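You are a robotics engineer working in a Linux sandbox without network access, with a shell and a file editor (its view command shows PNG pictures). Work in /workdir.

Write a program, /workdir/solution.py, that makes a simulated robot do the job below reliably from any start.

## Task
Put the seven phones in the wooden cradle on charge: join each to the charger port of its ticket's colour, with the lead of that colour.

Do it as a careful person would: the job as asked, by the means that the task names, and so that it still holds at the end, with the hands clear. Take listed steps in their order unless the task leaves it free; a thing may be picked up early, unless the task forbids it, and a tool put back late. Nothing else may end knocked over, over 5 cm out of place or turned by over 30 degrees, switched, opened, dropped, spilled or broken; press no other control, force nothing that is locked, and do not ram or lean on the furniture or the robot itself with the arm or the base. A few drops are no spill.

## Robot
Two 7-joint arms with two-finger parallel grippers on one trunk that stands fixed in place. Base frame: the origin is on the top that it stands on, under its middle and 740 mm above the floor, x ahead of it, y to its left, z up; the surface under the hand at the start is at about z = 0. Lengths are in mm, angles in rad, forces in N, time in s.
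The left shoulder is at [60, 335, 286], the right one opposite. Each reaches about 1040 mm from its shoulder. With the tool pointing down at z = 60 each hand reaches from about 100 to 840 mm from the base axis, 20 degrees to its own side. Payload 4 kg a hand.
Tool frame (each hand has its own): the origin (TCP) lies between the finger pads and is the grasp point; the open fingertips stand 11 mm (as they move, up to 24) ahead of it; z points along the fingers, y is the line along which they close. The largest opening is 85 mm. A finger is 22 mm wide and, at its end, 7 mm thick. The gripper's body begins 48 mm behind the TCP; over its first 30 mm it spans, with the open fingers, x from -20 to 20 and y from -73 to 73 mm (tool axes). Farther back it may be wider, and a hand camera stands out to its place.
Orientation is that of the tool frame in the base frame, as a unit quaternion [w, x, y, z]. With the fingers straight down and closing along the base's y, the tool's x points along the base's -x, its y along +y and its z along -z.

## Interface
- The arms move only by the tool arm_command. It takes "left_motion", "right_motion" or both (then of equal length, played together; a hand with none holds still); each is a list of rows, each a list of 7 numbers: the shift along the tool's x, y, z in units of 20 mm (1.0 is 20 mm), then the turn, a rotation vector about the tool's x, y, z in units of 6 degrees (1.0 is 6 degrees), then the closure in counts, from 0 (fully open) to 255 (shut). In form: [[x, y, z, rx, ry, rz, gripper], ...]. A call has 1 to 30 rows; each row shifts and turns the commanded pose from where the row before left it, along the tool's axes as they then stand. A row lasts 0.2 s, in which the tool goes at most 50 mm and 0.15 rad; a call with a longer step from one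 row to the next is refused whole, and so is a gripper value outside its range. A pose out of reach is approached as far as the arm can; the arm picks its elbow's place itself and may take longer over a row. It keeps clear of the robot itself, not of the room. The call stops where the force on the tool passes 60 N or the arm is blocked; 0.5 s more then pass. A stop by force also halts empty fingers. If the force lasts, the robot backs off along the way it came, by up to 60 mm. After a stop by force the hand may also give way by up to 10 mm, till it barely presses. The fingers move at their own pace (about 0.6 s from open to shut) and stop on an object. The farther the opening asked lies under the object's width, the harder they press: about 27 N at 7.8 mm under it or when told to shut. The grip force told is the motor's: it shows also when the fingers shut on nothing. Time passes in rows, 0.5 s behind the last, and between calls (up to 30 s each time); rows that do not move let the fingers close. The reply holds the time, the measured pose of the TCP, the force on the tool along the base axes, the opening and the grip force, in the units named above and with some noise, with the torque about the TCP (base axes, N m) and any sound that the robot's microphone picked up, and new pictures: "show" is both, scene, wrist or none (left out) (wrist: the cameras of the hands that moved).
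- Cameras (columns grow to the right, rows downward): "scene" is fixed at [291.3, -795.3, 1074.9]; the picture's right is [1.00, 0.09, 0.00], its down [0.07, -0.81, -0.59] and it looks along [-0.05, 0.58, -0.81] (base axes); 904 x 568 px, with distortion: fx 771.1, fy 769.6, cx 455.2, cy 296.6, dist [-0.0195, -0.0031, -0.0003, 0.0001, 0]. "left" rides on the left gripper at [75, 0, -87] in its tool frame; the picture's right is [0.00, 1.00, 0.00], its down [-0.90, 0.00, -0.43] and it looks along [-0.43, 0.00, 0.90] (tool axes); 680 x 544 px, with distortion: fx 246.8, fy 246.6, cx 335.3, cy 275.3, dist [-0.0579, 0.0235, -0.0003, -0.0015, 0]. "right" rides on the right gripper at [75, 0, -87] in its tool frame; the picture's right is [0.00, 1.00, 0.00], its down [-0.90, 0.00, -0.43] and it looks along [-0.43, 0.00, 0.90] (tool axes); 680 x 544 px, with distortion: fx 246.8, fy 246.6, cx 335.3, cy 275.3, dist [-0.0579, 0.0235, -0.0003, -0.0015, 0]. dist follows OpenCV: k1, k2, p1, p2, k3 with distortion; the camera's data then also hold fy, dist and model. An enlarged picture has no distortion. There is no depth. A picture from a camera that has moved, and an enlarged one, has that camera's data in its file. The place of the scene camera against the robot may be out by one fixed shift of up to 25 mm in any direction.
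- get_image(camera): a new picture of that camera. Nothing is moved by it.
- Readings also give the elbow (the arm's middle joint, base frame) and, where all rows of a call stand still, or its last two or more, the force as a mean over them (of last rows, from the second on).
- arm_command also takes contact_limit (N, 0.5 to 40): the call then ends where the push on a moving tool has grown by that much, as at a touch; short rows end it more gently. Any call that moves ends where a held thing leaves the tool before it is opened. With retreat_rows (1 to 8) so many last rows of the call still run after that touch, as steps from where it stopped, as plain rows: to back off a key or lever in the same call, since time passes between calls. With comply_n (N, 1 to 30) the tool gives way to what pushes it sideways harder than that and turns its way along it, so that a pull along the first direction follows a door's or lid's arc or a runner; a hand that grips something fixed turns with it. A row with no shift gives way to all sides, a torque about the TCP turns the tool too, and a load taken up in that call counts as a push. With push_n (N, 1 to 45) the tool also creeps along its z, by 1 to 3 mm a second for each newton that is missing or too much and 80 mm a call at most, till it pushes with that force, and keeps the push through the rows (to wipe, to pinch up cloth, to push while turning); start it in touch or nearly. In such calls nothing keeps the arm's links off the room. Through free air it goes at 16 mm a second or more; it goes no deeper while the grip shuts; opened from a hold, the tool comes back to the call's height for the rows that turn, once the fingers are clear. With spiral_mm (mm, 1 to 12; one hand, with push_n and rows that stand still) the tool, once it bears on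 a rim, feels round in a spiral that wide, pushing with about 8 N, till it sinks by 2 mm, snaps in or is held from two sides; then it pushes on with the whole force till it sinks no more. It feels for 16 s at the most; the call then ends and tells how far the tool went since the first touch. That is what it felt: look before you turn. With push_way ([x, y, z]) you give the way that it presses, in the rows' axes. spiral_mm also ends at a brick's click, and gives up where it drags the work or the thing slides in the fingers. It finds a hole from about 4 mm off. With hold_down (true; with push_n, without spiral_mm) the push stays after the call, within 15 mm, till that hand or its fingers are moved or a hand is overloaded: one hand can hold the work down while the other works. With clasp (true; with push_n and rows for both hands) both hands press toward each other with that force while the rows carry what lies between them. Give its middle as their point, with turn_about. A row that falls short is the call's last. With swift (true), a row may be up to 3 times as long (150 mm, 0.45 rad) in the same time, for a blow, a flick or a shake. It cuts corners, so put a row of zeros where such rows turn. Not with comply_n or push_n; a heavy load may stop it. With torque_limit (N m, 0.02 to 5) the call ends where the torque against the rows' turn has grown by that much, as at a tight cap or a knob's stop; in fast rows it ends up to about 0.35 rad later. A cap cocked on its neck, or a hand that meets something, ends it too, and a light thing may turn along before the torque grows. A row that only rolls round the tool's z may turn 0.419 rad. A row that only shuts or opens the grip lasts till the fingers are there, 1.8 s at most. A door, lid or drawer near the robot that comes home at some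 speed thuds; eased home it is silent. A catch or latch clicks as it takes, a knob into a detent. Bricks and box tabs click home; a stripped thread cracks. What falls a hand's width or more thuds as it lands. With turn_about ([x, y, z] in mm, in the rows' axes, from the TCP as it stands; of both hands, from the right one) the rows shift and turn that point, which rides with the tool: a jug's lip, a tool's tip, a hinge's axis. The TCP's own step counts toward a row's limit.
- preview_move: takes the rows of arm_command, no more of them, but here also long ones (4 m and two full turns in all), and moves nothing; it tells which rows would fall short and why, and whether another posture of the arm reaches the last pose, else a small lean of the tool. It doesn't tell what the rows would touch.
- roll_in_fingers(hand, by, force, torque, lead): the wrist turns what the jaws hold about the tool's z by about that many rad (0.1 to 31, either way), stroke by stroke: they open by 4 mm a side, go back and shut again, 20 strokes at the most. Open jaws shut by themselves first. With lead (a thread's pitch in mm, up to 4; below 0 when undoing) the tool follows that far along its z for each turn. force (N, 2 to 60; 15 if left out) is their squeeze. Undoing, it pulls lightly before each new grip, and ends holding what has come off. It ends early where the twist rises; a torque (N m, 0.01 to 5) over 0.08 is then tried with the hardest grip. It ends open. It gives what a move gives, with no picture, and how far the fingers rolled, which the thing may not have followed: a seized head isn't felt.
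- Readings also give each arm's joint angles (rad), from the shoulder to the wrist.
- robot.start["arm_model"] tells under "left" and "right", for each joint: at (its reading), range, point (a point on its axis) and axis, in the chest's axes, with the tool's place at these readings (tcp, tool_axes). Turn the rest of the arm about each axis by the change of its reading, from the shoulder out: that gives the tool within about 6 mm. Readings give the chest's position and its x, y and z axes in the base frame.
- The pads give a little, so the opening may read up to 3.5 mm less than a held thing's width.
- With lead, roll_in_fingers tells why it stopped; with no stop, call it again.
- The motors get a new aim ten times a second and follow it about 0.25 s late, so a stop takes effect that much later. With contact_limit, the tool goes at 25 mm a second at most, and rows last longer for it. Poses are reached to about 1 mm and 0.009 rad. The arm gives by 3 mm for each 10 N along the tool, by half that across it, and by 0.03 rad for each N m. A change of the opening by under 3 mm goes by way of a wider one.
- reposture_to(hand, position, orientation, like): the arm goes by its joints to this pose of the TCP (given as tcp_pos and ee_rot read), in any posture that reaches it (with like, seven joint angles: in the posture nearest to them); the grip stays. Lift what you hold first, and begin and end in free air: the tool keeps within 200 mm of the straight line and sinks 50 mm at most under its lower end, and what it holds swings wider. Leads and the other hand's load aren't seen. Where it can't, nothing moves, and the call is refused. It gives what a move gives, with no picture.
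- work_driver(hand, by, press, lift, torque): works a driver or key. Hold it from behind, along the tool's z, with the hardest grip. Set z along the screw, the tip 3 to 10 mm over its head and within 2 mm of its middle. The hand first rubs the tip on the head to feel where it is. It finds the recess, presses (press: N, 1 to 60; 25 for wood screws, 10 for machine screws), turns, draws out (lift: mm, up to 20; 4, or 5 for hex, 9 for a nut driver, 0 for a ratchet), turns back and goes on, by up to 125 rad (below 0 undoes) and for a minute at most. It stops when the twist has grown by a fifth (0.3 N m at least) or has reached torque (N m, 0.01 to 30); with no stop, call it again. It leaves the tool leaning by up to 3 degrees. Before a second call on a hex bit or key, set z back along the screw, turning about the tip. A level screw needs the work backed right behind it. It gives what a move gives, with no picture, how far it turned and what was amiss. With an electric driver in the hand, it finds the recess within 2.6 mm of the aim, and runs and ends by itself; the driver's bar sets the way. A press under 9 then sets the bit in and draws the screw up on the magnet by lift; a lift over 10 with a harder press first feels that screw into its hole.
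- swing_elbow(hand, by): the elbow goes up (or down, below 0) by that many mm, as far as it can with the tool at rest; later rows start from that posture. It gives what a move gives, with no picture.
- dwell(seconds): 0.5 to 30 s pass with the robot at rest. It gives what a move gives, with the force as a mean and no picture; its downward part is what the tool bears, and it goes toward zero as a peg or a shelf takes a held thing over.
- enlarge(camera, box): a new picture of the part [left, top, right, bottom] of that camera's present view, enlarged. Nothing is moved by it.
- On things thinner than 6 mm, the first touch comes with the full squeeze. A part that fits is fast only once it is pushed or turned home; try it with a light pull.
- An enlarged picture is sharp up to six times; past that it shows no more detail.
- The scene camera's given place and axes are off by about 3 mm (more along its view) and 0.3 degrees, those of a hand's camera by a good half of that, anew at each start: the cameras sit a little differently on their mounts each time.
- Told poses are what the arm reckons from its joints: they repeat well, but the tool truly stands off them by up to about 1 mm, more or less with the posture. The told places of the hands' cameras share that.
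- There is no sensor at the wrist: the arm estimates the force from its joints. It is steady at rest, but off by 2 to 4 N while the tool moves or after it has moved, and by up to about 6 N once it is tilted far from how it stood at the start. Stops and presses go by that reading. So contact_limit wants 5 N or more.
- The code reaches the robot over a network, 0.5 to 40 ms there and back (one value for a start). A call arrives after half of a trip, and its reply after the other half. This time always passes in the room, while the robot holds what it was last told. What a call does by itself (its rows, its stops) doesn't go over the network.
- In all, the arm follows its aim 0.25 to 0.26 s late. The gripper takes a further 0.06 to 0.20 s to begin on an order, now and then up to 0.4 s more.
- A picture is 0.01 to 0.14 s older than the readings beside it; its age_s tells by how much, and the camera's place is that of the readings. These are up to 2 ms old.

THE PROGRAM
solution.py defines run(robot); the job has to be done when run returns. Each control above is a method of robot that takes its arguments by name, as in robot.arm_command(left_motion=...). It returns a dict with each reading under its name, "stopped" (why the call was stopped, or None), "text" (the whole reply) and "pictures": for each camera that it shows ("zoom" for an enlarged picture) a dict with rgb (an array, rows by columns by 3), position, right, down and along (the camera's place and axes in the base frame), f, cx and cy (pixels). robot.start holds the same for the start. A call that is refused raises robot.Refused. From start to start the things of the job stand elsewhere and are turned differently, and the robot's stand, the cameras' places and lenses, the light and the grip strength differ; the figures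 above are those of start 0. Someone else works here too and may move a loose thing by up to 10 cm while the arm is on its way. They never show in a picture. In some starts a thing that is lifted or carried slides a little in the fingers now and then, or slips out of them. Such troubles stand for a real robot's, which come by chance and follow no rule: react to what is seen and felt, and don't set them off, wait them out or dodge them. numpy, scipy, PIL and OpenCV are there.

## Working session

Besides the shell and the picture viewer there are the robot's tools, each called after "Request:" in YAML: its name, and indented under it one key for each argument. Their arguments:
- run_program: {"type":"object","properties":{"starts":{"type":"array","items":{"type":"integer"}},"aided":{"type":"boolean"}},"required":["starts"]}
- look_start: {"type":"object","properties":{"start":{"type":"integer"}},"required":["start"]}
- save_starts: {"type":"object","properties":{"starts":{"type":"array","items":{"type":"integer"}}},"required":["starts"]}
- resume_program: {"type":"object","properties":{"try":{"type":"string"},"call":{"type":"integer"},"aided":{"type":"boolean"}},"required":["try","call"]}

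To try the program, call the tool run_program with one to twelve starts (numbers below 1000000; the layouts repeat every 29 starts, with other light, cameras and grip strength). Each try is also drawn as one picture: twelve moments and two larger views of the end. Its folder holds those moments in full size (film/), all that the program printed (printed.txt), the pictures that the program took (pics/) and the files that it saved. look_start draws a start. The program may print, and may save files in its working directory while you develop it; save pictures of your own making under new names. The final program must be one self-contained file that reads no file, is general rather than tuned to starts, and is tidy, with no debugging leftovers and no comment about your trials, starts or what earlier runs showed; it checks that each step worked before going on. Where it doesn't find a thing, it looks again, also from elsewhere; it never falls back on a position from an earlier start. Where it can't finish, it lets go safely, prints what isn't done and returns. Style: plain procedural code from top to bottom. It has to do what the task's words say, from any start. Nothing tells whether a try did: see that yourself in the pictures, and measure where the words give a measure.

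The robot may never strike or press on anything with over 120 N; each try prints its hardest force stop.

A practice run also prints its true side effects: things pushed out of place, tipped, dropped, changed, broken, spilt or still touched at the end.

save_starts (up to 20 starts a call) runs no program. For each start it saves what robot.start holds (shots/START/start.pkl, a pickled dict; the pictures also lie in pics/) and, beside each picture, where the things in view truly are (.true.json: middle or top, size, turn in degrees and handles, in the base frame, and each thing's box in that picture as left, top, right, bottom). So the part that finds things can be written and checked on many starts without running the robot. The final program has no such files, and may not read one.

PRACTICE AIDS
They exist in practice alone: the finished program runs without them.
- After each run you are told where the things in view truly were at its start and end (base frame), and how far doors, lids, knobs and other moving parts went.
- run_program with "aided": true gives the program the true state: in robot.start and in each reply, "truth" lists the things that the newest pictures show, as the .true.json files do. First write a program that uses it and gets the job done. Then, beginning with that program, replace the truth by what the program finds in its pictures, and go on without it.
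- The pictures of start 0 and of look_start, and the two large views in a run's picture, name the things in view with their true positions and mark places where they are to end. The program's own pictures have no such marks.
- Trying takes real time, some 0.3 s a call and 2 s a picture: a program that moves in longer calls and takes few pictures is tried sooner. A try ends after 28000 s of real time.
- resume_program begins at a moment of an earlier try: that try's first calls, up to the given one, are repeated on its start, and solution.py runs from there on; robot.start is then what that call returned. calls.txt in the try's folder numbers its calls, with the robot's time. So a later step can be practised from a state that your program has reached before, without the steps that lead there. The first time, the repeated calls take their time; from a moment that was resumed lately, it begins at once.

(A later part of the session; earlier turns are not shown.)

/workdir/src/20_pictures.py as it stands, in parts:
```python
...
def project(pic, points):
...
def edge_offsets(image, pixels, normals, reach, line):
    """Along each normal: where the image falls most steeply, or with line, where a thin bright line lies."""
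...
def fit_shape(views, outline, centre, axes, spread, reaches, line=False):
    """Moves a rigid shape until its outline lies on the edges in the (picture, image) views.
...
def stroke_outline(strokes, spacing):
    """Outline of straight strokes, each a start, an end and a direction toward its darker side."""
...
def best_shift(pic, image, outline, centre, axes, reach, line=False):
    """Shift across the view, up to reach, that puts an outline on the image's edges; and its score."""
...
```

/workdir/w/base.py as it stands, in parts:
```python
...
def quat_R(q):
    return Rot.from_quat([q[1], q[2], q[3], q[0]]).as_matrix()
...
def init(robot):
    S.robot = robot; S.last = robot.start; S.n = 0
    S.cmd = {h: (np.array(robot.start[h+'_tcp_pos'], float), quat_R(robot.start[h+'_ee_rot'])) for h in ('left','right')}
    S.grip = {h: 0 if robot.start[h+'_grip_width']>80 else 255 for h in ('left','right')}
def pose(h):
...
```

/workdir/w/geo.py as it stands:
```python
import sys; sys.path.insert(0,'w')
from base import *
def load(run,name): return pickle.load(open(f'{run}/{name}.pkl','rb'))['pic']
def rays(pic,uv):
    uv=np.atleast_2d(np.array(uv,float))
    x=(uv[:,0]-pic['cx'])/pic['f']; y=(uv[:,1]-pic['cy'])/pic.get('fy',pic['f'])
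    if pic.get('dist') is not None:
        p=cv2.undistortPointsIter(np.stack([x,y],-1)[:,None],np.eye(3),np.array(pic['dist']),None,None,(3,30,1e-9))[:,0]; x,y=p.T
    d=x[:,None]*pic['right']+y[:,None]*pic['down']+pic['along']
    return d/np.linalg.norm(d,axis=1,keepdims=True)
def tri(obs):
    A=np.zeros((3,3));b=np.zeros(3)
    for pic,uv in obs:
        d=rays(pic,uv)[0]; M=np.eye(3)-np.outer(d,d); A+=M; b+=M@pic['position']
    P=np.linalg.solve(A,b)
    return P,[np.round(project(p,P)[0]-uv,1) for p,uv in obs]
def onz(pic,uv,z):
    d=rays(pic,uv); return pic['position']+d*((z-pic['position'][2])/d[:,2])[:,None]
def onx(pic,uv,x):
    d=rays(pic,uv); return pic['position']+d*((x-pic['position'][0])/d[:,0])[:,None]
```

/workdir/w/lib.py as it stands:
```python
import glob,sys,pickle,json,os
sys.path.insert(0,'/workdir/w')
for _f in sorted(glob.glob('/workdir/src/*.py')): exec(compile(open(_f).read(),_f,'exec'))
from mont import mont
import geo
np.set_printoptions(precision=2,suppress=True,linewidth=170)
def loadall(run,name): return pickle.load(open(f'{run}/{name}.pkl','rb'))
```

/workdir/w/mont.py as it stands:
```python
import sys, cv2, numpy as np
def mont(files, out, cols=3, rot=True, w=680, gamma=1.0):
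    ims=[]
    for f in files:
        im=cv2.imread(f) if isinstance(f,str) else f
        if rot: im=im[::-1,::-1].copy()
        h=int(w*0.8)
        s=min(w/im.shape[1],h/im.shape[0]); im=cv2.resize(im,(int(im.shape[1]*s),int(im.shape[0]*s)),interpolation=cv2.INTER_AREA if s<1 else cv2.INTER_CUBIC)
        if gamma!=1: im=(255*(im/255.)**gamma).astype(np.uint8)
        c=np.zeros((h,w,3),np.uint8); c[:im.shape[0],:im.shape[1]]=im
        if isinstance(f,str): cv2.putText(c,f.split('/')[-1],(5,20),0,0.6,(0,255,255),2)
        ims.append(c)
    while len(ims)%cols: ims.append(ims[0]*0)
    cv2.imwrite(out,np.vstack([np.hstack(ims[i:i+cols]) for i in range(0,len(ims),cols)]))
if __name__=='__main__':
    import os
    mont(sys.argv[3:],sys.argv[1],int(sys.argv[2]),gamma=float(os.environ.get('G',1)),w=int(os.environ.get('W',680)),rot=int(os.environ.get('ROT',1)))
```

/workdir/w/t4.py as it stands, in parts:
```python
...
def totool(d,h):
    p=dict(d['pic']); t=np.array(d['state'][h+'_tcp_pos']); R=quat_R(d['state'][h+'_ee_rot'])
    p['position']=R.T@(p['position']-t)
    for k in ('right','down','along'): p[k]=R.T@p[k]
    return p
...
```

View /workdir/w/m.png

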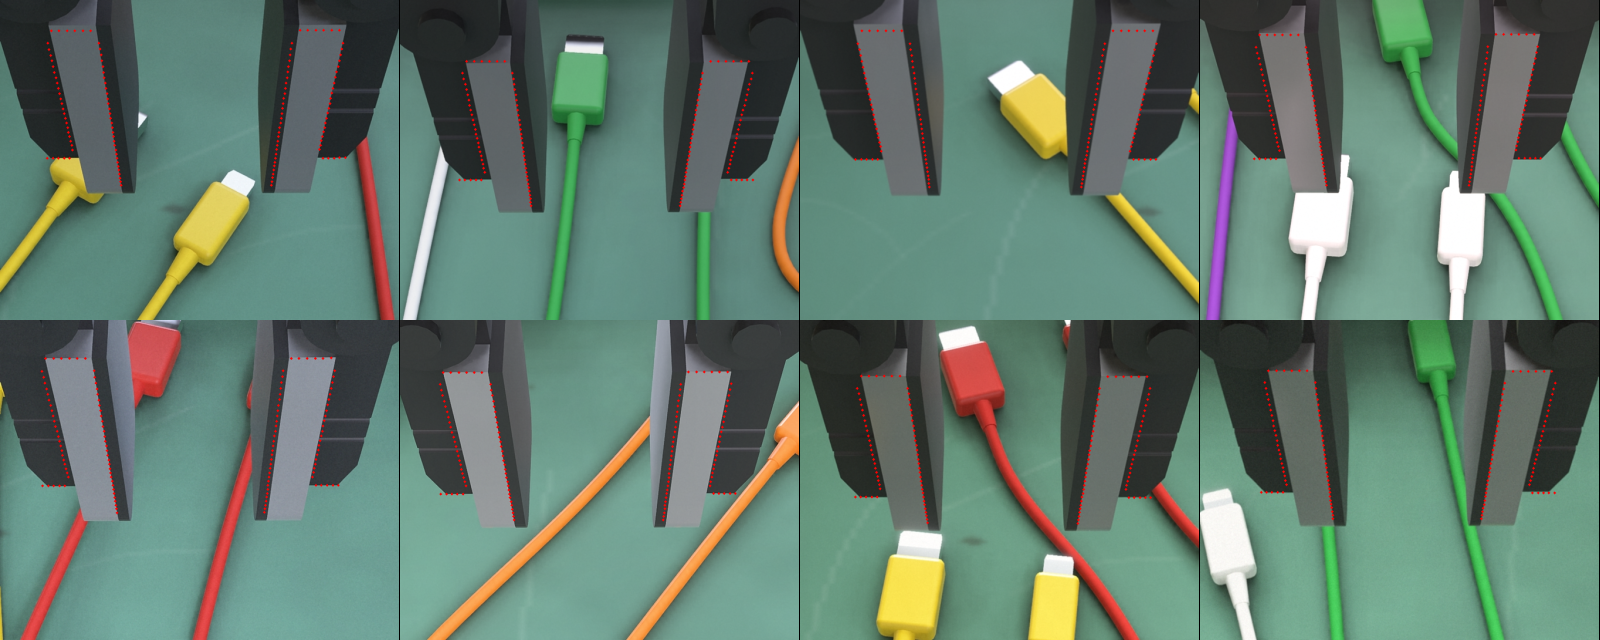

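```bash
cd /workdir; cat > w/t5.py <<'EOF'
from lib import *
def strokes(w,top,back,inner,outer):
    out=[]
    for s in (-1,1):
        a,b=s*(w/2+inner),s*(w/2+outer)
        out+=[((11,a,top+2),(11,a,back+7),(0,-s,0)),((11,b,top+2),(11,b,back-2),(0,s,0))]
        out+=[((11,a+s*.7,top),(11,b-s*.7,top),(0,0,-1))]*3
        out+=[((11,b+s*.7,back),(11,b+s*3.7,back),(0,0,-1))]*3
    return out
M=np.array([-13.3,11.5,1.5,6.3])
data=[(run,h,loadall(run,'fin_'+h)) for run in sorted(glob.glob('runs/010*')) for h in ('left','right')]
for it in range(5):
  allres=[];offs=[]
  for run,h,d in data:
    pic=d['pic']; st=d['state']; t=np.array(st[h+'_tcp_pos']); R=geo.quat_R(st[h+'_ee_rot']); w=st[h+'_grip_width']
    g=pic['rgb'].astype(np.float32).mean(2)/255
    ol=stroke_outline(strokes(w,*M),1.0)
    sh,sc=best_shift(pic,g,ol,t,R,7)
    c,a,share=fit_shape([(pic,g)],ol,t+sh,R,[5,5,5,1e-4,1e-4,1e-4],[1.2,.8,.5,.4])
    pts,n=ol(pic,c,a); px=project(pic,c+pts@a.T); off,stg=edge_offsets(g,px,n,8,False)
    i=0;res=[]
    for s0,s1,_ in strokes(w,*M):
        k=int(np.linalg.norm(np.subtract(s1,s0)))+2; res.append(np.median(off[i:i+k])); i+=k
    res=np.array(res)[[0,1,2,5,8,9,10,13]]; allres.append(res); offs.append(R.T@(c-t))
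    if it==4: print(run[-7:],h,w,R.T@(c-t),round(sc,2),round(share,2),res)
  r=np.mean(allres,0); o=np.mean(offs,0); print(M,r,o)
  M+=[-(r[2]+r[6])/2/9,-(r[3]+r[7])/2/6.5,-(r[0]+r[4])/2/12,(r[1]+r[5])/2/12]
  # keep the mean camera error at zero
  M[:2]+=o[2]+o[0]*1.3; M[2:]-=0.06*(o[0]*-0.6+o[2]*.8)
EOF
python3 w/t5.py
```

```text
[-13.3  11.5   1.5   6.3] [ 0.72  1.16 -2.46  1.19  0.78  1.29 -2.75  0.26] [ 0.49 -0.07 -0.63]
[-13.01  11.39   1.49   6.45] [-0.04 -0.05  0.78 -0.    0.07  0.05  0.41 -0.56] [ 0.25 -0.06 -0.37]
[-13.12  11.39   1.51   6.48] [ 0.02  0.02  0.83  0.15  0.12  0.11 -0.05 -0.61] [ 0.12 -0.06 -0.16]
[-13.16  11.42   1.52   6.49] [-0.06  0.02  0.29  0.27  0.06  0.1  -0.22 -0.3 ] [ 0.05 -0.06 -0.09]
_start0 left 18.5 [ 0.16  0.13 -4.06] 0.82 0.83 [ 0.06  0.    3.4  -0.45  0.3   0.11  3.   -0.42]
_start0 right 18.8 [ 0.94 -1.63  2.04] 0.97 0.92 [-0.15  0.03 -0.35  1.15  0.08  0.22 -1.81  0.03]
start36 left 18.5 [ 1.95 -0.97  0.04] 0.55 0.52 [ 0.27  0.27 -0.74  2.3   0.41  0.42 -1.95 -2.5 ]
start36 right 17.9 [-0.08  0.35 -1.41] 0.94 0.88 [-0.15 -0.03 -1.16 -0.84 -0.27 -0.22  0.95  1.35]
start40 left 17.9 [ 1.51  0.68 -2.97] 0.94 0.93 [-0.27 -0.07  0.04  0.55 -0.17 -0.   -0.63 -0.12]
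start40 right 18.6 [ 1.63  1.93 -0.68] 1.0 0.96 [-0.54 -0.18 -0.49  1.03 -0.5  -0.11 -0.92  0.48]
start44 left 18.8 [ 0.33 -0.21  1.48] 0.98 0.92 [ 0.32 -0.11  1.3  -1.13  0.36  0.    0.78 -1.65]
start44 right 18.5 [-1.59 -1.2   0.74] 0.94 0.84 [ 0.15  0.14  2.52  0.47  0.56  0.32  0.17 -1.69]
start51 left 18.7 [-2.26 -0.4  -0.45] 0.99 0.98 [ 0.16 -0.07  0.53 -0.43  0.23  0.01  0.48 -0.41]
start51 right 18.4 [ 0.38 -0.6   0.13] 0.99 0.91 [-0.25  0.06 -1.11  0.35 -0.22  0.04 -0.87  0.81]
start67 left 18.4 [-0.23  1.89  2.35] 0.96 0.93 [-0.32 -0.03 -0.88  1.42 -0.21  0.13 -1.96  0.25]
start67 right 18.8 [-2.57 -0.7   2.52] 0.96 0.98 [-0.06 -0.09  0.13  0.14  0.01 -0.05 -0.03 -0.32]
[-13.19  11.41   1.52   6.5 ] [-0.07 -0.01  0.26  0.38  0.05  0.07 -0.23 -0.35] [ 0.02 -0.06 -0.02]
```

```bash
cd /workdir; cat > w/t6.py <<'EOF'
from lib import *
from scipy.optimize import least_squares
data=[(run,h,loadall(run,'fin_'+h)) for run in sorted(glob.glob('runs/010*')) for h in ('left','right')]
top,back,inner,outer=-13.2,11.4,1.5,6.5
def strokes(w,top,back,inner,outer):
    out=[]
    for s in (-1,1):
        a,b=s*(w/2+inner),s*(w/2+outer)
        out+=[((11,a,top+2),(11,a,back+7),(0,-s,0)),((11,b,top+2),(11,b,back-2),(0,s,0))]
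        out+=[((11,a+s*.7,top),(11,b-s*.7,top),(0,0,-1))]*3
        out+=[((11,b+s*.7,back),(11,b+s*3.7,back),(0,0,-1))]*3
    return out
for run,h,d in data:
    pic=d['pic']; st=d['state']; t=np.array(st[h+'_tcp_pos']); R=geo.quat_R(st[h+'_ee_rot']); w=st[h+'_grip_width']
    g=pic['rgb'].astype(np.float32).mean(2)/255
    ol=stroke_outline(strokes(w,top,back,inner,outer),1.0)
    sh,sc=best_shift(pic,g,ol,t,R,7)
    c,a,share=fit_shape([(pic,g)],ol,t+sh,R,[5,5,5,1e-4,1e-4,1e-4],[1.2,.8,.5,.4])
    pts,n=ol(pic,c,a); px=project(pic,c+pts@a.T); off,stg=edge_offsets(g,px,n,8,False); goal=px+off[:,None]*n
    def res(x):
        p=pts.copy(); s=np.sign(p[:,1]); p[:,1]+=s*(x[3]/2+x[4]*p[:,2])
        return ((project(pic,t+(p+x[:3])@(R@Rotation.from_rotvec([x[5],0,0]).as_matrix()).T)-goal)*n).sum(1)
    r=least_squares(res,np.r_[R.T@(c-t),0,0,0],loss='cauchy',f_scale=0.7)
    print(run[-7:],h,w,R.T@(c-t),'free:',r.x[:3],'dw %.2f tilt %.2f roll %.2f'%(r.x[3],np.degrees(r.x[4]),np.degrees(r.x[5])),'rms',np.median(np.abs(r.fun)).round(2))
EOF
python3 w/t6.py
```

```text
_start0 left 18.5 [ 0.23  0.13 -4.15] free: [ 0.91  0.12 -5.14] dw -0.29 tilt 0.07 roll 0.08 rms 0.3
_start0 right 18.8 [ 0.98 -1.63  1.96] free: [ 0.46 -1.62  2.73] dw 0.24 tilt -0.05 roll 0.25 rms 0.15
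start36 left 18.5 [ 2.01 -0.97  0.04] free: [ 2.17 -0.97 -0.09] dw -0.07 tilt -0.08 roll 0.12 rms 0.2
start36 right 17.9 [-0.02  0.35 -1.48] free: [-0.45  0.35 -0.96] dw 0.18 tilt -0.02 roll -0.17 rms 0.27
start40 left 17.9 [ 1.57  0.67 -3.03] free: [ 1.26  0.68 -2.64] dw 0.15 tilt -0.01 roll 0.08 rms 0.12
start40 right 18.6 [ 1.67  1.93 -0.71] free: [1.08 1.94 0.05] dw 0.29 tilt 0.02 roll 0.04 rms 0.15
start44 left 18.8 [ 0.36 -0.21  1.59] free: [ 1.   -0.2   0.62] dw -0.28 tilt 0.11 roll 0.09 rms 0.24
start44 right 18.5 [-1.53 -1.2   0.63] free: [-1.12 -1.19  0.09] dw -0.17 tilt 0.04 roll 0.29 rms 0.29
start51 left 18.7 [-2.2  -0.4  -0.51] free: [-2.07 -0.4  -0.68] dw -0.06 tilt 0.00 roll 0.03 rms 0.14
start51 right 18.4 [ 0.47 -0.6  -0.03] free: [-0.11 -0.6   0.82] dw 0.26 tilt -0.00 roll -0.02 rms 0.09
start67 left 18.4 [-0.16  1.89  2.29] free: [-0.91  1.91  3.3 ] dw 0.33 tilt -0.05 roll 0.13 rms 0.21
start67 right 18.8 [-2.51 -0.7   2.46] free: [-2.61 -0.7   2.59] dw 0.05 tilt 0.01 roll 0.04 rms 0.12
```

```bash
cd /workdir; ls; ls src w runs; cat src/*.py
```

```text
pics
runs
shots
solution.py
src
start0
w
runs:
003_start0
004_start0
005_start0
006_start0
007_start0
008_start0
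008_start11
008_start12
008_start20
008_start22
008_start7
010_start0
010_start36
010_start40
010_start44
010_start51
010_start67

src:
00_head.py
20_pictures.py

w:
base.py
geo.py
lib.py
m.png
mont.py
sheet0.jpg
sheet18.jpg
sheet27.jpg
sheet9.jpg
t1.py
t2.py
t3.py
t4.py
t5.py
t6.py
top0.jpg
top15.jpg
"""Joins seven phones to the charger ports of their tickets' colours, each with the lead of that colour."""
import itertools
from types import SimpleNamespace

import cv2
import numpy as np
from scipy.ndimage import gaussian_filter1d
from scipy.spatial.transform import Rotation

COLOURS = ("red", "orange", "yellow", "green", "blue", "purple", "white")
# Middle hue, hue spread (degrees) and least saturation of each colour.
HUES = {"red": (-2, 16, 0.38), "orange": (26, 12, 0.42), "yellow": (54, 16, 0.4),
        "green": (122, 20, 0.47), "blue": (224, 17, 0.42), "purple": (278, 30, 0.3)}
BENCH_RGB = np.array([76.0, 111.0, 93.5])
FINGERS_DOWN = np.diag([-1.0, 1.0, -1.0])


# ---------------------------------------------------------------- geometry

def attitude(yaw=0.0, pitch=0.0, roll=0.0):
    """Axes of a plug or port: x points ahead, z up; a positive pitch raises the nose."""
    return Rotation.from_euler("ZYX", [yaw, -pitch, roll]).as_matrix()


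def angles_of(axes):
    yaw, dip, roll = Rotation.from_matrix(axes).as_euler("ZYX")
    return yaw, -dip, roll


def wrapped(angle, period=2 * np.pi):
    return (angle + period / 2) % period - period / 2


def project(pic, points):
    rel = np.asarray(points, float) - pic["position"]
    depth = np.maximum(rel @ pic["along"], 1.0)
    x, y = rel @ pic["right"] / depth, rel @ pic["down"] / depth
    if pic.get("dist") is not None:
        k1, k2, p1, p2, k3 = pic["dist"]
        r2 = x * x + y * y
        gain = 1 + r2 * (k1 + r2 * (k2 + r2 * k3))
        x, y = (x * gain + 2 * p1 * x * y + p2 * (r2 + 2 * x * x),
                y * gain + 2 * p2 * x * y + p1 * (r2 + 2 * y * y))
    return np.stack([pic["cx"] + pic["f"] * x, pic["cy"] + pic.get("fy", pic["f"]) * y], -1)


def sample(image, pixels, smooth=True, outside=0):
    """Values of an image at an array of (column, row) places."""
    flat = np.asarray(pixels, np.float32).reshape(-1, 2)
    count = len(flat)
    table = np.resize(flat, (count // 512 + 1, 512, 2))
    values = cv2.remap(image, table, None, cv2.INTER_LINEAR if smooth else cv2.INTER_NEAREST,
                       borderValue=outside)
    return values.reshape(-1, *image.shape[2:])[:count].reshape(*np.shape(pixels)[:-1], *image.shape[2:])


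def grid(origin, first, second, first_steps, second_steps):
    """Points of a plane: rows run along the first axis, columns along the second."""
    return (np.asarray(origin, float) + np.asarray(first_steps)[:, None, None] * np.asarray(first)
            + np.asarray(second_steps)[None, :, None] * np.asarray(second))


def pixels_per_mm(pic, point):
    return pic["f"] / max((point - pic["position"]) @ pic["along"], 1.0)


# ---------------------------------------------------------------- colours

def bench_colour(rgb):
    """Middle colour of the green bench top in a picture, or None if little of it shows."""
    small = rgb[::4, ::4].astype(np.float32) / 255
    hue, saturation, value = cv2.split(cv2.cvtColor(small, cv2.COLOR_RGB2HSV))
    bench = (hue > 120) & (hue < 185) & (saturation > 0.2) & (saturation < 0.48) & (value > 0.18)
    return np.median(small[bench], 0) if bench.mean() > 0.04 else None


def add_colours(pic, balance):
    """Adds to a picture its colour-balanced channels and each pixel's lead colour (0: none)."""
    rgb = cv2.GaussianBlur(pic["rgb"].astype(np.float32) / 255, (0, 0), 0.7) * balance.astype(np.float32)
    hue, saturation, value = cv2.split(cv2.cvtColor(rgb, cv2.COLOR_RGB2HSV))
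    bench = bench_colour(pic["rgb"])
    level = (bench * balance).max() if bench is not None else 0.42
    labels = np.zeros(hue.shape, np.uint8)
    for number, colour in enumerate(COLOURS, 1):
        if colour == "white":
            labels[(saturation < 0.2) & (value > min(1.3 * level, 0.84))] = number
        else:
            middle, spread, least = HUES[colour]
            near = np.abs(wrapped(hue - middle, 360)) < spread
            labels[near & (saturation > least) & (value > 0.5 * level)] = number
    pic.update(balanced=rgb, hue=hue, labels=labels)


def colour_strength(pic, colour):
    """An image that is bright where the picture has the given lead colour."""
    rgb = pic["balanced"]
    if colour == "white":
        return rgb.min(2)
    middle, spread, _ = HUES[colour]
    chroma = rgb[..., 1] - rgb[..., 2] if colour == "green" else np.ptp(rgb, axis=2)
    excess = np.maximum(np.abs(wrapped(pic["hue"] - middle, 360)) - spread, 0)
    return (np.maximum(chroma, 0) * np.exp(-(excess / 10) ** 2)).astype(np.float32)


# ---------------------------------------------------------------- fitting known shapes to pictures

def edge_offsets(image, pixels, normals, reach, line):
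    """Along each normal: where the image falls most steeply, or with line, where a thin bright line lies."""
    steps = np.arange(-np.ceil(reach) - 4, np.ceil(reach) + 4.1, 0.5)
    along = normals[:, ::-1] * [1, -1]
    profiles = np.mean([sample(image, (pixels + k * along)[:, None] + steps[:, None] * normals[:, None],
                               outside=np.nan) for k in (-1.5, 0, 1.5)], 0)
    response = np.nan_to_num(-gaussian_filter1d(profiles, 3.2 if line else 2.0, order=2 if line else 1))
    inside = np.abs(steps) <= reach
    best = np.argmax(response * inside * (1 - 0.5 * (steps / reach) ** 2), 1).clip(1, len(steps) - 2)
    before, peak, after = (response[np.arange(len(best)), best + k] for k in (-1, 0, 1))
    is_peak = (peak >= before) & (peak >= after) & (peak > 0)
    shift = 0.25 * (after - before) / np.maximum(2 * peak - before - after, 1e-9)
    return steps[best] + shift * is_peak, peak * is_peak


def fit_shape(views, outline, centre, axes, spread, reaches, line=False):
    """Moves a rigid shape until its outline lies on the edges in the (picture, image) views.

    spread tells how far the first guess may be off: three shifts and three turns in its own axes.
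    Returns the centre, the axes and the share of the outline that lies on an edge.
    """
    def placed(x):
        return centre + axes @ x[:3], axes @ Rotation.from_rotvec(x[3:]).as_matrix()

    def misses(x):
        c, a = placed(x)
        return np.concatenate([((project(pic, c + points @ a.T) - goals) * normals).sum(1)
                               for pic, points, goals, normals in matches])

    x, spread, share = np.zeros(6), np.asarray(spread, float), 0.0
    for reach in reaches:
        matches, weights = [], []
        c, a = placed(x)
        for pic, image in views:
            points, normals = outline(pic, c, a)
            pixels = project(pic, c + points @ a.T)
            offsets, strength = edge_offsets(image, pixels, normals, max(reach * pixels_per_mm(pic, c), 2), line)
            matches.append((pic, points, pixels + offsets[:, None] * normals, normals))
            weights.append(np.clip(strength / max(np.percentile(strength, 70), 1e-4) * 2 - 0.3, 0, 1))
        weights = np.concatenate(weights)
        tolerance = max(0.3 * reach * pixels_per_mm(views[0][0], c), 0.8)
        for _ in range(3):
            miss = misses(x)
            slopes = np.stack([(misses(x + 1e-3 * step) - miss) / 1e-3 for step in np.diag(spread)], 1)
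            trust = weights / (1 + (miss / tolerance) ** 2) * 40 / len(miss)
            x -= spread * np.linalg.solve(slopes.T @ (slopes * trust[:, None]) + np.eye(6),
                                          slopes.T @ (trust * miss) + x / spread)
        share = np.mean((weights > 0.2) & (np.abs(misses(x)) < max(0.35 * pixels_per_mm(views[0][0], c), 1.0)))
    return *placed(x), share


def stroke_outline(strokes, spacing):
    """Outline of straight strokes, each a start, an end and a direction toward its darker side."""
    points, sides = [], []
    for start, end, side in strokes:
        count = int(np.linalg.norm(np.subtract(end, start)) / spacing) + 2
        points.append(np.linspace(start, end, count))
        sides.append(np.tile(side, (count, 1)))
    runs = np.concatenate([np.gradient(p, axis=0) for p in points])
    points, sides = np.concatenate(points), np.concatenate(sides)

    def outline(pic, centre, axes):
        here, ahead, beside = (project(pic, centre + (points + 0.1 * d) @ axes.T) for d in (0, runs, sides))
        normals = (ahead - here)[:, ::-1] * [1, -1]
        normals *= np.sign(((beside - here) * normals).sum(1))[:, None]
        return points, normals / np.linalg.norm(normals, axis=1)[:, None]
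    return outline


def best_shift(pic, image, outline, centre, axes, reach, line=False):
    """Shift across the view, up to reach, that puts an outline on the image's edges; and its score."""
    points, normals = outline(pic, centre, axes)
    pixels, scale = project(pic, centre + points @ axes.T), pixels_per_mm(pic, centre)
    soft = cv2.GaussianBlur(image, (0, 0), max(0.15 * scale, 0.7))
    gap = max((0.8 if line else 0.4) * scale, 1.5) * normals
    steps = np.arange(-reach, reach + 0.01, 0.3) * scale
    shifts = np.stack(np.meshgrid(steps, steps), -1).reshape(-1, 1, 2)
    inner, outer = sample(soft, pixels - gap + shifts), sample(soft, pixels + gap + shifts)
    contrast = sample(soft, pixels + shifts) - np.maximum(inner, outer) if line else inner - outer
    scores = np.clip(contrast, -0.03, 0.06).mean(1) / 0.06
    du, dv = shifts[np.argmax(scores), 0] / scale
    return du * pic["right"] + dv * pic["down"], scores.max()
```

```bash
cd /workdir; cat w/base.py w/lib.py w/geo.py w/mont.py w/t6.py w/t2.py
```

```text
import numpy as np, cv2, pickle, json, time
from scipy.spatial.transform import Rotation as Rot

def quat_R(q):
    return Rot.from_quat([q[1], q[2], q[3], q[0]]).as_matrix()
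def R_quat(R):
    x, y, z, w = Rot.from_matrix(R).as_quat()
    return [w, x, y, z]
DOWN = np.diag([-1.0, 1.0, -1.0])
def tool_R(yaw=0.0, pitch=0.0, roll=0.0):
    # pitch>0: fingers lean forward (+x)
    return Rot.from_euler('ZYX', [yaw, -pitch, roll], degrees=True).as_matrix() @ DOWN

class Ctx: pass
S = Ctx()
def init(robot):
    S.robot = robot; S.last = robot.start; S.n = 0
    S.cmd = {h: (np.array(robot.start[h+'_tcp_pos'], float), quat_R(robot.start[h+'_ee_rot'])) for h in ('left','right')}
    S.grip = {h: 0 if robot.start[h+'_grip_width']>80 else 255 for h in ('left','right')}
def pose(h):
    return np.array(S.last[h+'_tcp_pos'], float), quat_R(S.last[h+'_ee_rot'])
def rows_to(p0, R0, p1, R1, g, step=40.0, ang=0.13):
    rv = Rot.from_matrix(R0.T @ R1).as_rotvec()
    n = int(max(1, np.ceil(np.linalg.norm(p1-p0)/step), np.ceil(np.linalg.norm(rv)/ang)))
    rows = []; R = R0
    for i in range(n):
        d = R.T @ (p1-p0)/n
        rows.append([*(d/20), *(np.degrees(rv/n)/6), g])
        R = R @ Rot.from_rotvec(rv/n).as_matrix()
    return [[float(v) for v in r] for r in rows]
def move(h, p, R=None, g=None, step=40.0, still=0, **kw):
    p0, R0 = S.cmd[h]
    if R is None: R = R0
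    if g is not None: S.grip[h] = g
    rows = rows_to(p0, R0, np.array(p, float), R, S.grip[h], step) + [[0,0,0,0,0,0,S.grip[h]]]*still
    for i in range(0, len(rows), 30):
        S.last = S.robot.arm_command(**{h+'_motion': rows[i:i+30]}, **kw)
        if S.last['stopped']: break
    S.cmd[h] = pose(h) if S.last['stopped'] else (np.array(p, float), R)
    return S.last
def keep(name, pic):
    pickle.dump({'pic': pic, 'truth': getattr(S,'truth',None), 'state': {k: v for k, v in S.last.items() if k not in ('pictures','arm_model')}}, open(name+'.pkl', 'wb'))
def snap(cam, name):
    r = S.robot.get_image(camera=cam); S.truth = r.get('truth'); keep(name, r['pictures'][cam]); return r['pictures'][cam]
def zoom(cam, box, name):
    r = S.robot.enlarge(camera=cam, box=[int(b) for b in box]); S.truth = r.get('truth'); keep(name, r['pictures']['zoom']); return r['pictures']['zoom']
def project(pic, P):
    d = np.atleast_2d(P) - pic['position']
    x = d @ pic['right'] / (d @ pic['along']); y = d @ pic['down'] / (d @ pic['along'])
    if pic.get('dist') is not None:
        k1,k2,p1,p2,k3 = pic['dist']; r2 = x*x+y*y; s = 1+k1*r2+k2*r2*r2+k3*r2**3
        x, y = x*s+2*p1*x*y+p2*(r2+2*x*x), y*s+p1*(r2+2*y*y)+2*p2*x*y
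    return np.stack([pic['cx']+pic['f']*x, pic['cy']+pic.get('fy',pic['f'])*y], -1)
def zoom_at(cam, pic, P, w, name):
    u, v = project(pic, P)[0]
    h = w*0.8
    l = np.clip(u-w/2, 0, 680-w); t = np.clip(v-h/2, 0, 544-h)
    return zoom(cam, [l, t, l+w, t+h], name)

def rep(tag, h='right'):
    r = S.last
    print(tag, 't', r['clock'], r[h+'_tcp_pos'], 'F', r[h+'_force'], 'M', r[h+'_moment'], 'w', r[h+'_grip_width'], r[h+'_grip_force'], [l for l in r['text'].split('\n') if not l.startswith(('left_','right_','chest','clock','right joints','left joints'))])
def grip(h, g, n=3):
    S.grip[h] = g
    S.last = S.robot.arm_command(**{h+'_motion': [[0,0,0,0,0,0,g]]*n})

def move2(tl, tr, still=1):
    rows = {}
    for h, (p, R, g) in (('left', tl), ('right', tr)):
        S.grip[h] = g
        rows[h] = rows_to(*S.cmd[h], np.array(p, float), R, g); S.cmd[h] = (np.array(p, float), R)
    n = max(len(r) for r in rows.values()) + still
    S.last = S.robot.arm_command(**{h+'_motion': r + [[0,0,0,0,0,0,S.grip[h]]]*(n-len(r)) for h, r in rows.items()})
    if S.last['stopped']: print(S.last['stopped'])
import glob,sys,pickle,json,os
sys.path.insert(0,'/workdir/w')
for _f in sorted(glob.glob('/workdir/src/*.py')): exec(compile(open(_f).read(),_f,'exec'))
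from mont import mont
import geo
np.set_printoptions(precision=2,suppress=True,linewidth=170)
def loadall(run,name): return pickle.load(open(f'{run}/{name}.pkl','rb'))
import sys; sys.path.insert(0,'w')
from base import *
def load(run,name): return pickle.load(open(f'{run}/{name}.pkl','rb'))['pic']
def rays(pic,uv):
    uv=np.atleast_2d(np.array(uv,float))
    x=(uv[:,0]-pic['cx'])/pic['f']; y=(uv[:,1]-pic['cy'])/pic.get('fy',pic['f'])
    if pic.get('dist') is not None:
        p=cv2.undistortPointsIter(np.stack([x,y],-1)[:,None],np.eye(3),np.array(pic['dist']),None,None,(3,30,1e-9))[:,0]; x,y=p.T
    d=x[:,None]*pic['right']+y[:,None]*pic['down']+pic['along']
    return d/np.linalg.norm(d,axis=1,keepdims=True)
def tri(obs):
    A=np.zeros((3,3));b=np.zeros(3)
    for pic,uv in obs:
        d=rays(pic,uv)[0]; M=np.eye(3)-np.outer(d,d); A+=M; b+=M@pic['position']
    P=np.linalg.solve(A,b)
    return P,[np.round(project(p,P)[0]-uv,1) for p,uv in obs]
def onz(pic,uv,z):
    d=rays(pic,uv); return pic['position']+d*((z-pic['position'][2])/d[:,2])[:,None]
def onx(pic,uv,x):
    d=rays(pic,uv); return pic['position']+d*((x-pic['position'][0])/d[:,0])[:,None]
import sys, cv2, numpy as np
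def mont(files, out, cols=3, rot=True, w=680, gamma=1.0):
    ims=[]
    for f in files:
        im=cv2.imread(f) if isinstance(f,str) else f
        if rot: im=im[::-1,::-1].copy()
        h=int(w*0.8)
        s=min(w/im.shape[1],h/im.shape[0]); im=cv2.resize(im,(int(im.shape[1]*s),int(im.shape[0]*s)),interpolation=cv2.INTER_AREA if s<1 else cv2.INTER_CUBIC)
        if gamma!=1: im=(255*(im/255.)**gamma).astype(np.uint8)
        c=np.zeros((h,w,3),np.uint8); c[:im.shape[0],:im.shape[1]]=im
        if isinstance(f,str): cv2.putText(c,f.split('/')[-1],(5,20),0,0.6,(0,255,255),2)
        ims.append(c)
    while len(ims)%cols: ims.append(ims[0]*0)
    cv2.imwrite(out,np.vstack([np.hstack(ims[i:i+cols]) for i in range(0,len(ims),cols)]))
if __name__=='__main__':
    import os
    mont(sys.argv[3:],sys.argv[1],int(sys.argv[2]),gamma=float(os.environ.get('G',1)),w=int(os.environ.get('W',680)),rot=int(os.environ.get('ROT',1)))
from lib import *
from scipy.optimize import least_squares
data=[(run,h,loadall(run,'fin_'+h)) for run in sorted(glob.glob('runs/010*')) for h in ('left','right')]
top,back,inner,outer=-13.2,11.4,1.5,6.5
def strokes(w,top,back,inner,outer):
    out=[]
    for s in (-1,1):
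        a,b=s*(w/2+inner),s*(w/2+outer)
        out+=[((11,a,top+2),(11,a,back+7),(0,-s,0)),((11,b,top+2),(11,b,back-2),(0,s,0))]
        out+=[((11,a+s*.7,top),(11,b-s*.7,top),(0,0,-1))]*3
        out+=[((11,b+s*.7,back),(11,b+s*3.7,back),(0,0,-1))]*3
    return out
for run,h,d in data:
    pic=d['pic']; st=d['state']; t=np.array(st[h+'_tcp_pos']); R=geo.quat_R(st[h+'_ee_rot']); w=st[h+'_grip_width']
    g=pic['rgb'].astype(np.float32).mean(2)/255
    ol=stroke_outline(strokes(w,top,back,inner,outer),1.0)
    sh,sc=best_shift(pic,g,ol,t,R,7)
    c,a,share=fit_shape([(pic,g)],ol,t+sh,R,[5,5,5,1e-4,1e-4,1e-4],[1.2,.8,.5,.4])
    pts,n=ol(pic,c,a); px=project(pic,c+pts@a.T); off,stg=edge_offsets(g,px,n,8,False); goal=px+off[:,None]*n
    def res(x):
        p=pts.copy(); s=np.sign(p[:,1]); p[:,1]+=s*(x[3]/2+x[4]*p[:,2])
        return ((project(pic,t+(p+x[:3])@(R@Rotation.from_rotvec([x[5],0,0]).as_matrix()).T)-goal)*n).sum(1)
    r=least_squares(res,np.r_[R.T@(c-t),0,0,0],loss='cauchy',f_scale=0.7)
    print(run[-7:],h,w,R.T@(c-t),'free:',r.x[:3],'dw %.2f tilt %.2f roll %.2f'%(r.x[3],np.degrees(r.x[4]),np.degrees(r.x[5])),'rms',np.median(np.abs(r.fun)).round(2))
from geo import *
def rect(pic,x0,x1,y0,y1,s,z=4):
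    xs=x1-(np.arange(int((x1-x0)*s))+.5)/s; ys=y1-(np.arange(int((y1-y0)*s))+.5)/s
    X,Y=np.meshgrid(xs,ys,indexing='ij'); P=np.stack([X,Y,X*0+z],-1).reshape(-1,3)
    uv=project(pic,P).reshape(*X.shape,2).astype(np.float32)
    d=P-pic['position']; c=(d@pic['along']/np.linalg.norm(d,axis=1)).reshape(X.shape)
    ok=(uv[...,0]>0)&(uv[...,0]<pic['rgb'].shape[1]-1)&(uv[...,1]>0)&(uv[...,1]<pic['rgb'].shape[0]-1)&(c>0.45)
    return cv2.remap(pic['rgb'],uv[...,0],uv[...,1],cv2.INTER_CUBIC),ok,np.linalg.norm(d,axis=1).reshape(X.shape)
if __name__=='__main__':
  ims=[]
  for i in range(29):
    s=pickle.load(open(f'shots/{i}/start.pkl','rb'))
    A=[rect(s['pictures'][c],130,450,-370,350,0.92) for c in ('scene','left','right')]
    im=A[0][0]*A[0][1][...,None]//2; best=np.full(im.shape[:2],1e9)
    for a,ok,d in A[1:]:
        m=ok&(d<best); im[m]=a[m]; best[m]=d[m]
    im=(255*(im[...,::-1]/255.)**0.75).astype(np.uint8).copy()
    cv2.putText(im,str(i),(5,30),0,1,(0,255,255),2); ims.append(im)
  ims.append(ims[0]*0)
  for k in (0,15): cv2.imwrite(f'w/top{k}.jpg',np.vstack([np.hstack(ims[j:j+3]) for j in range(k,k+15,3)]))
```

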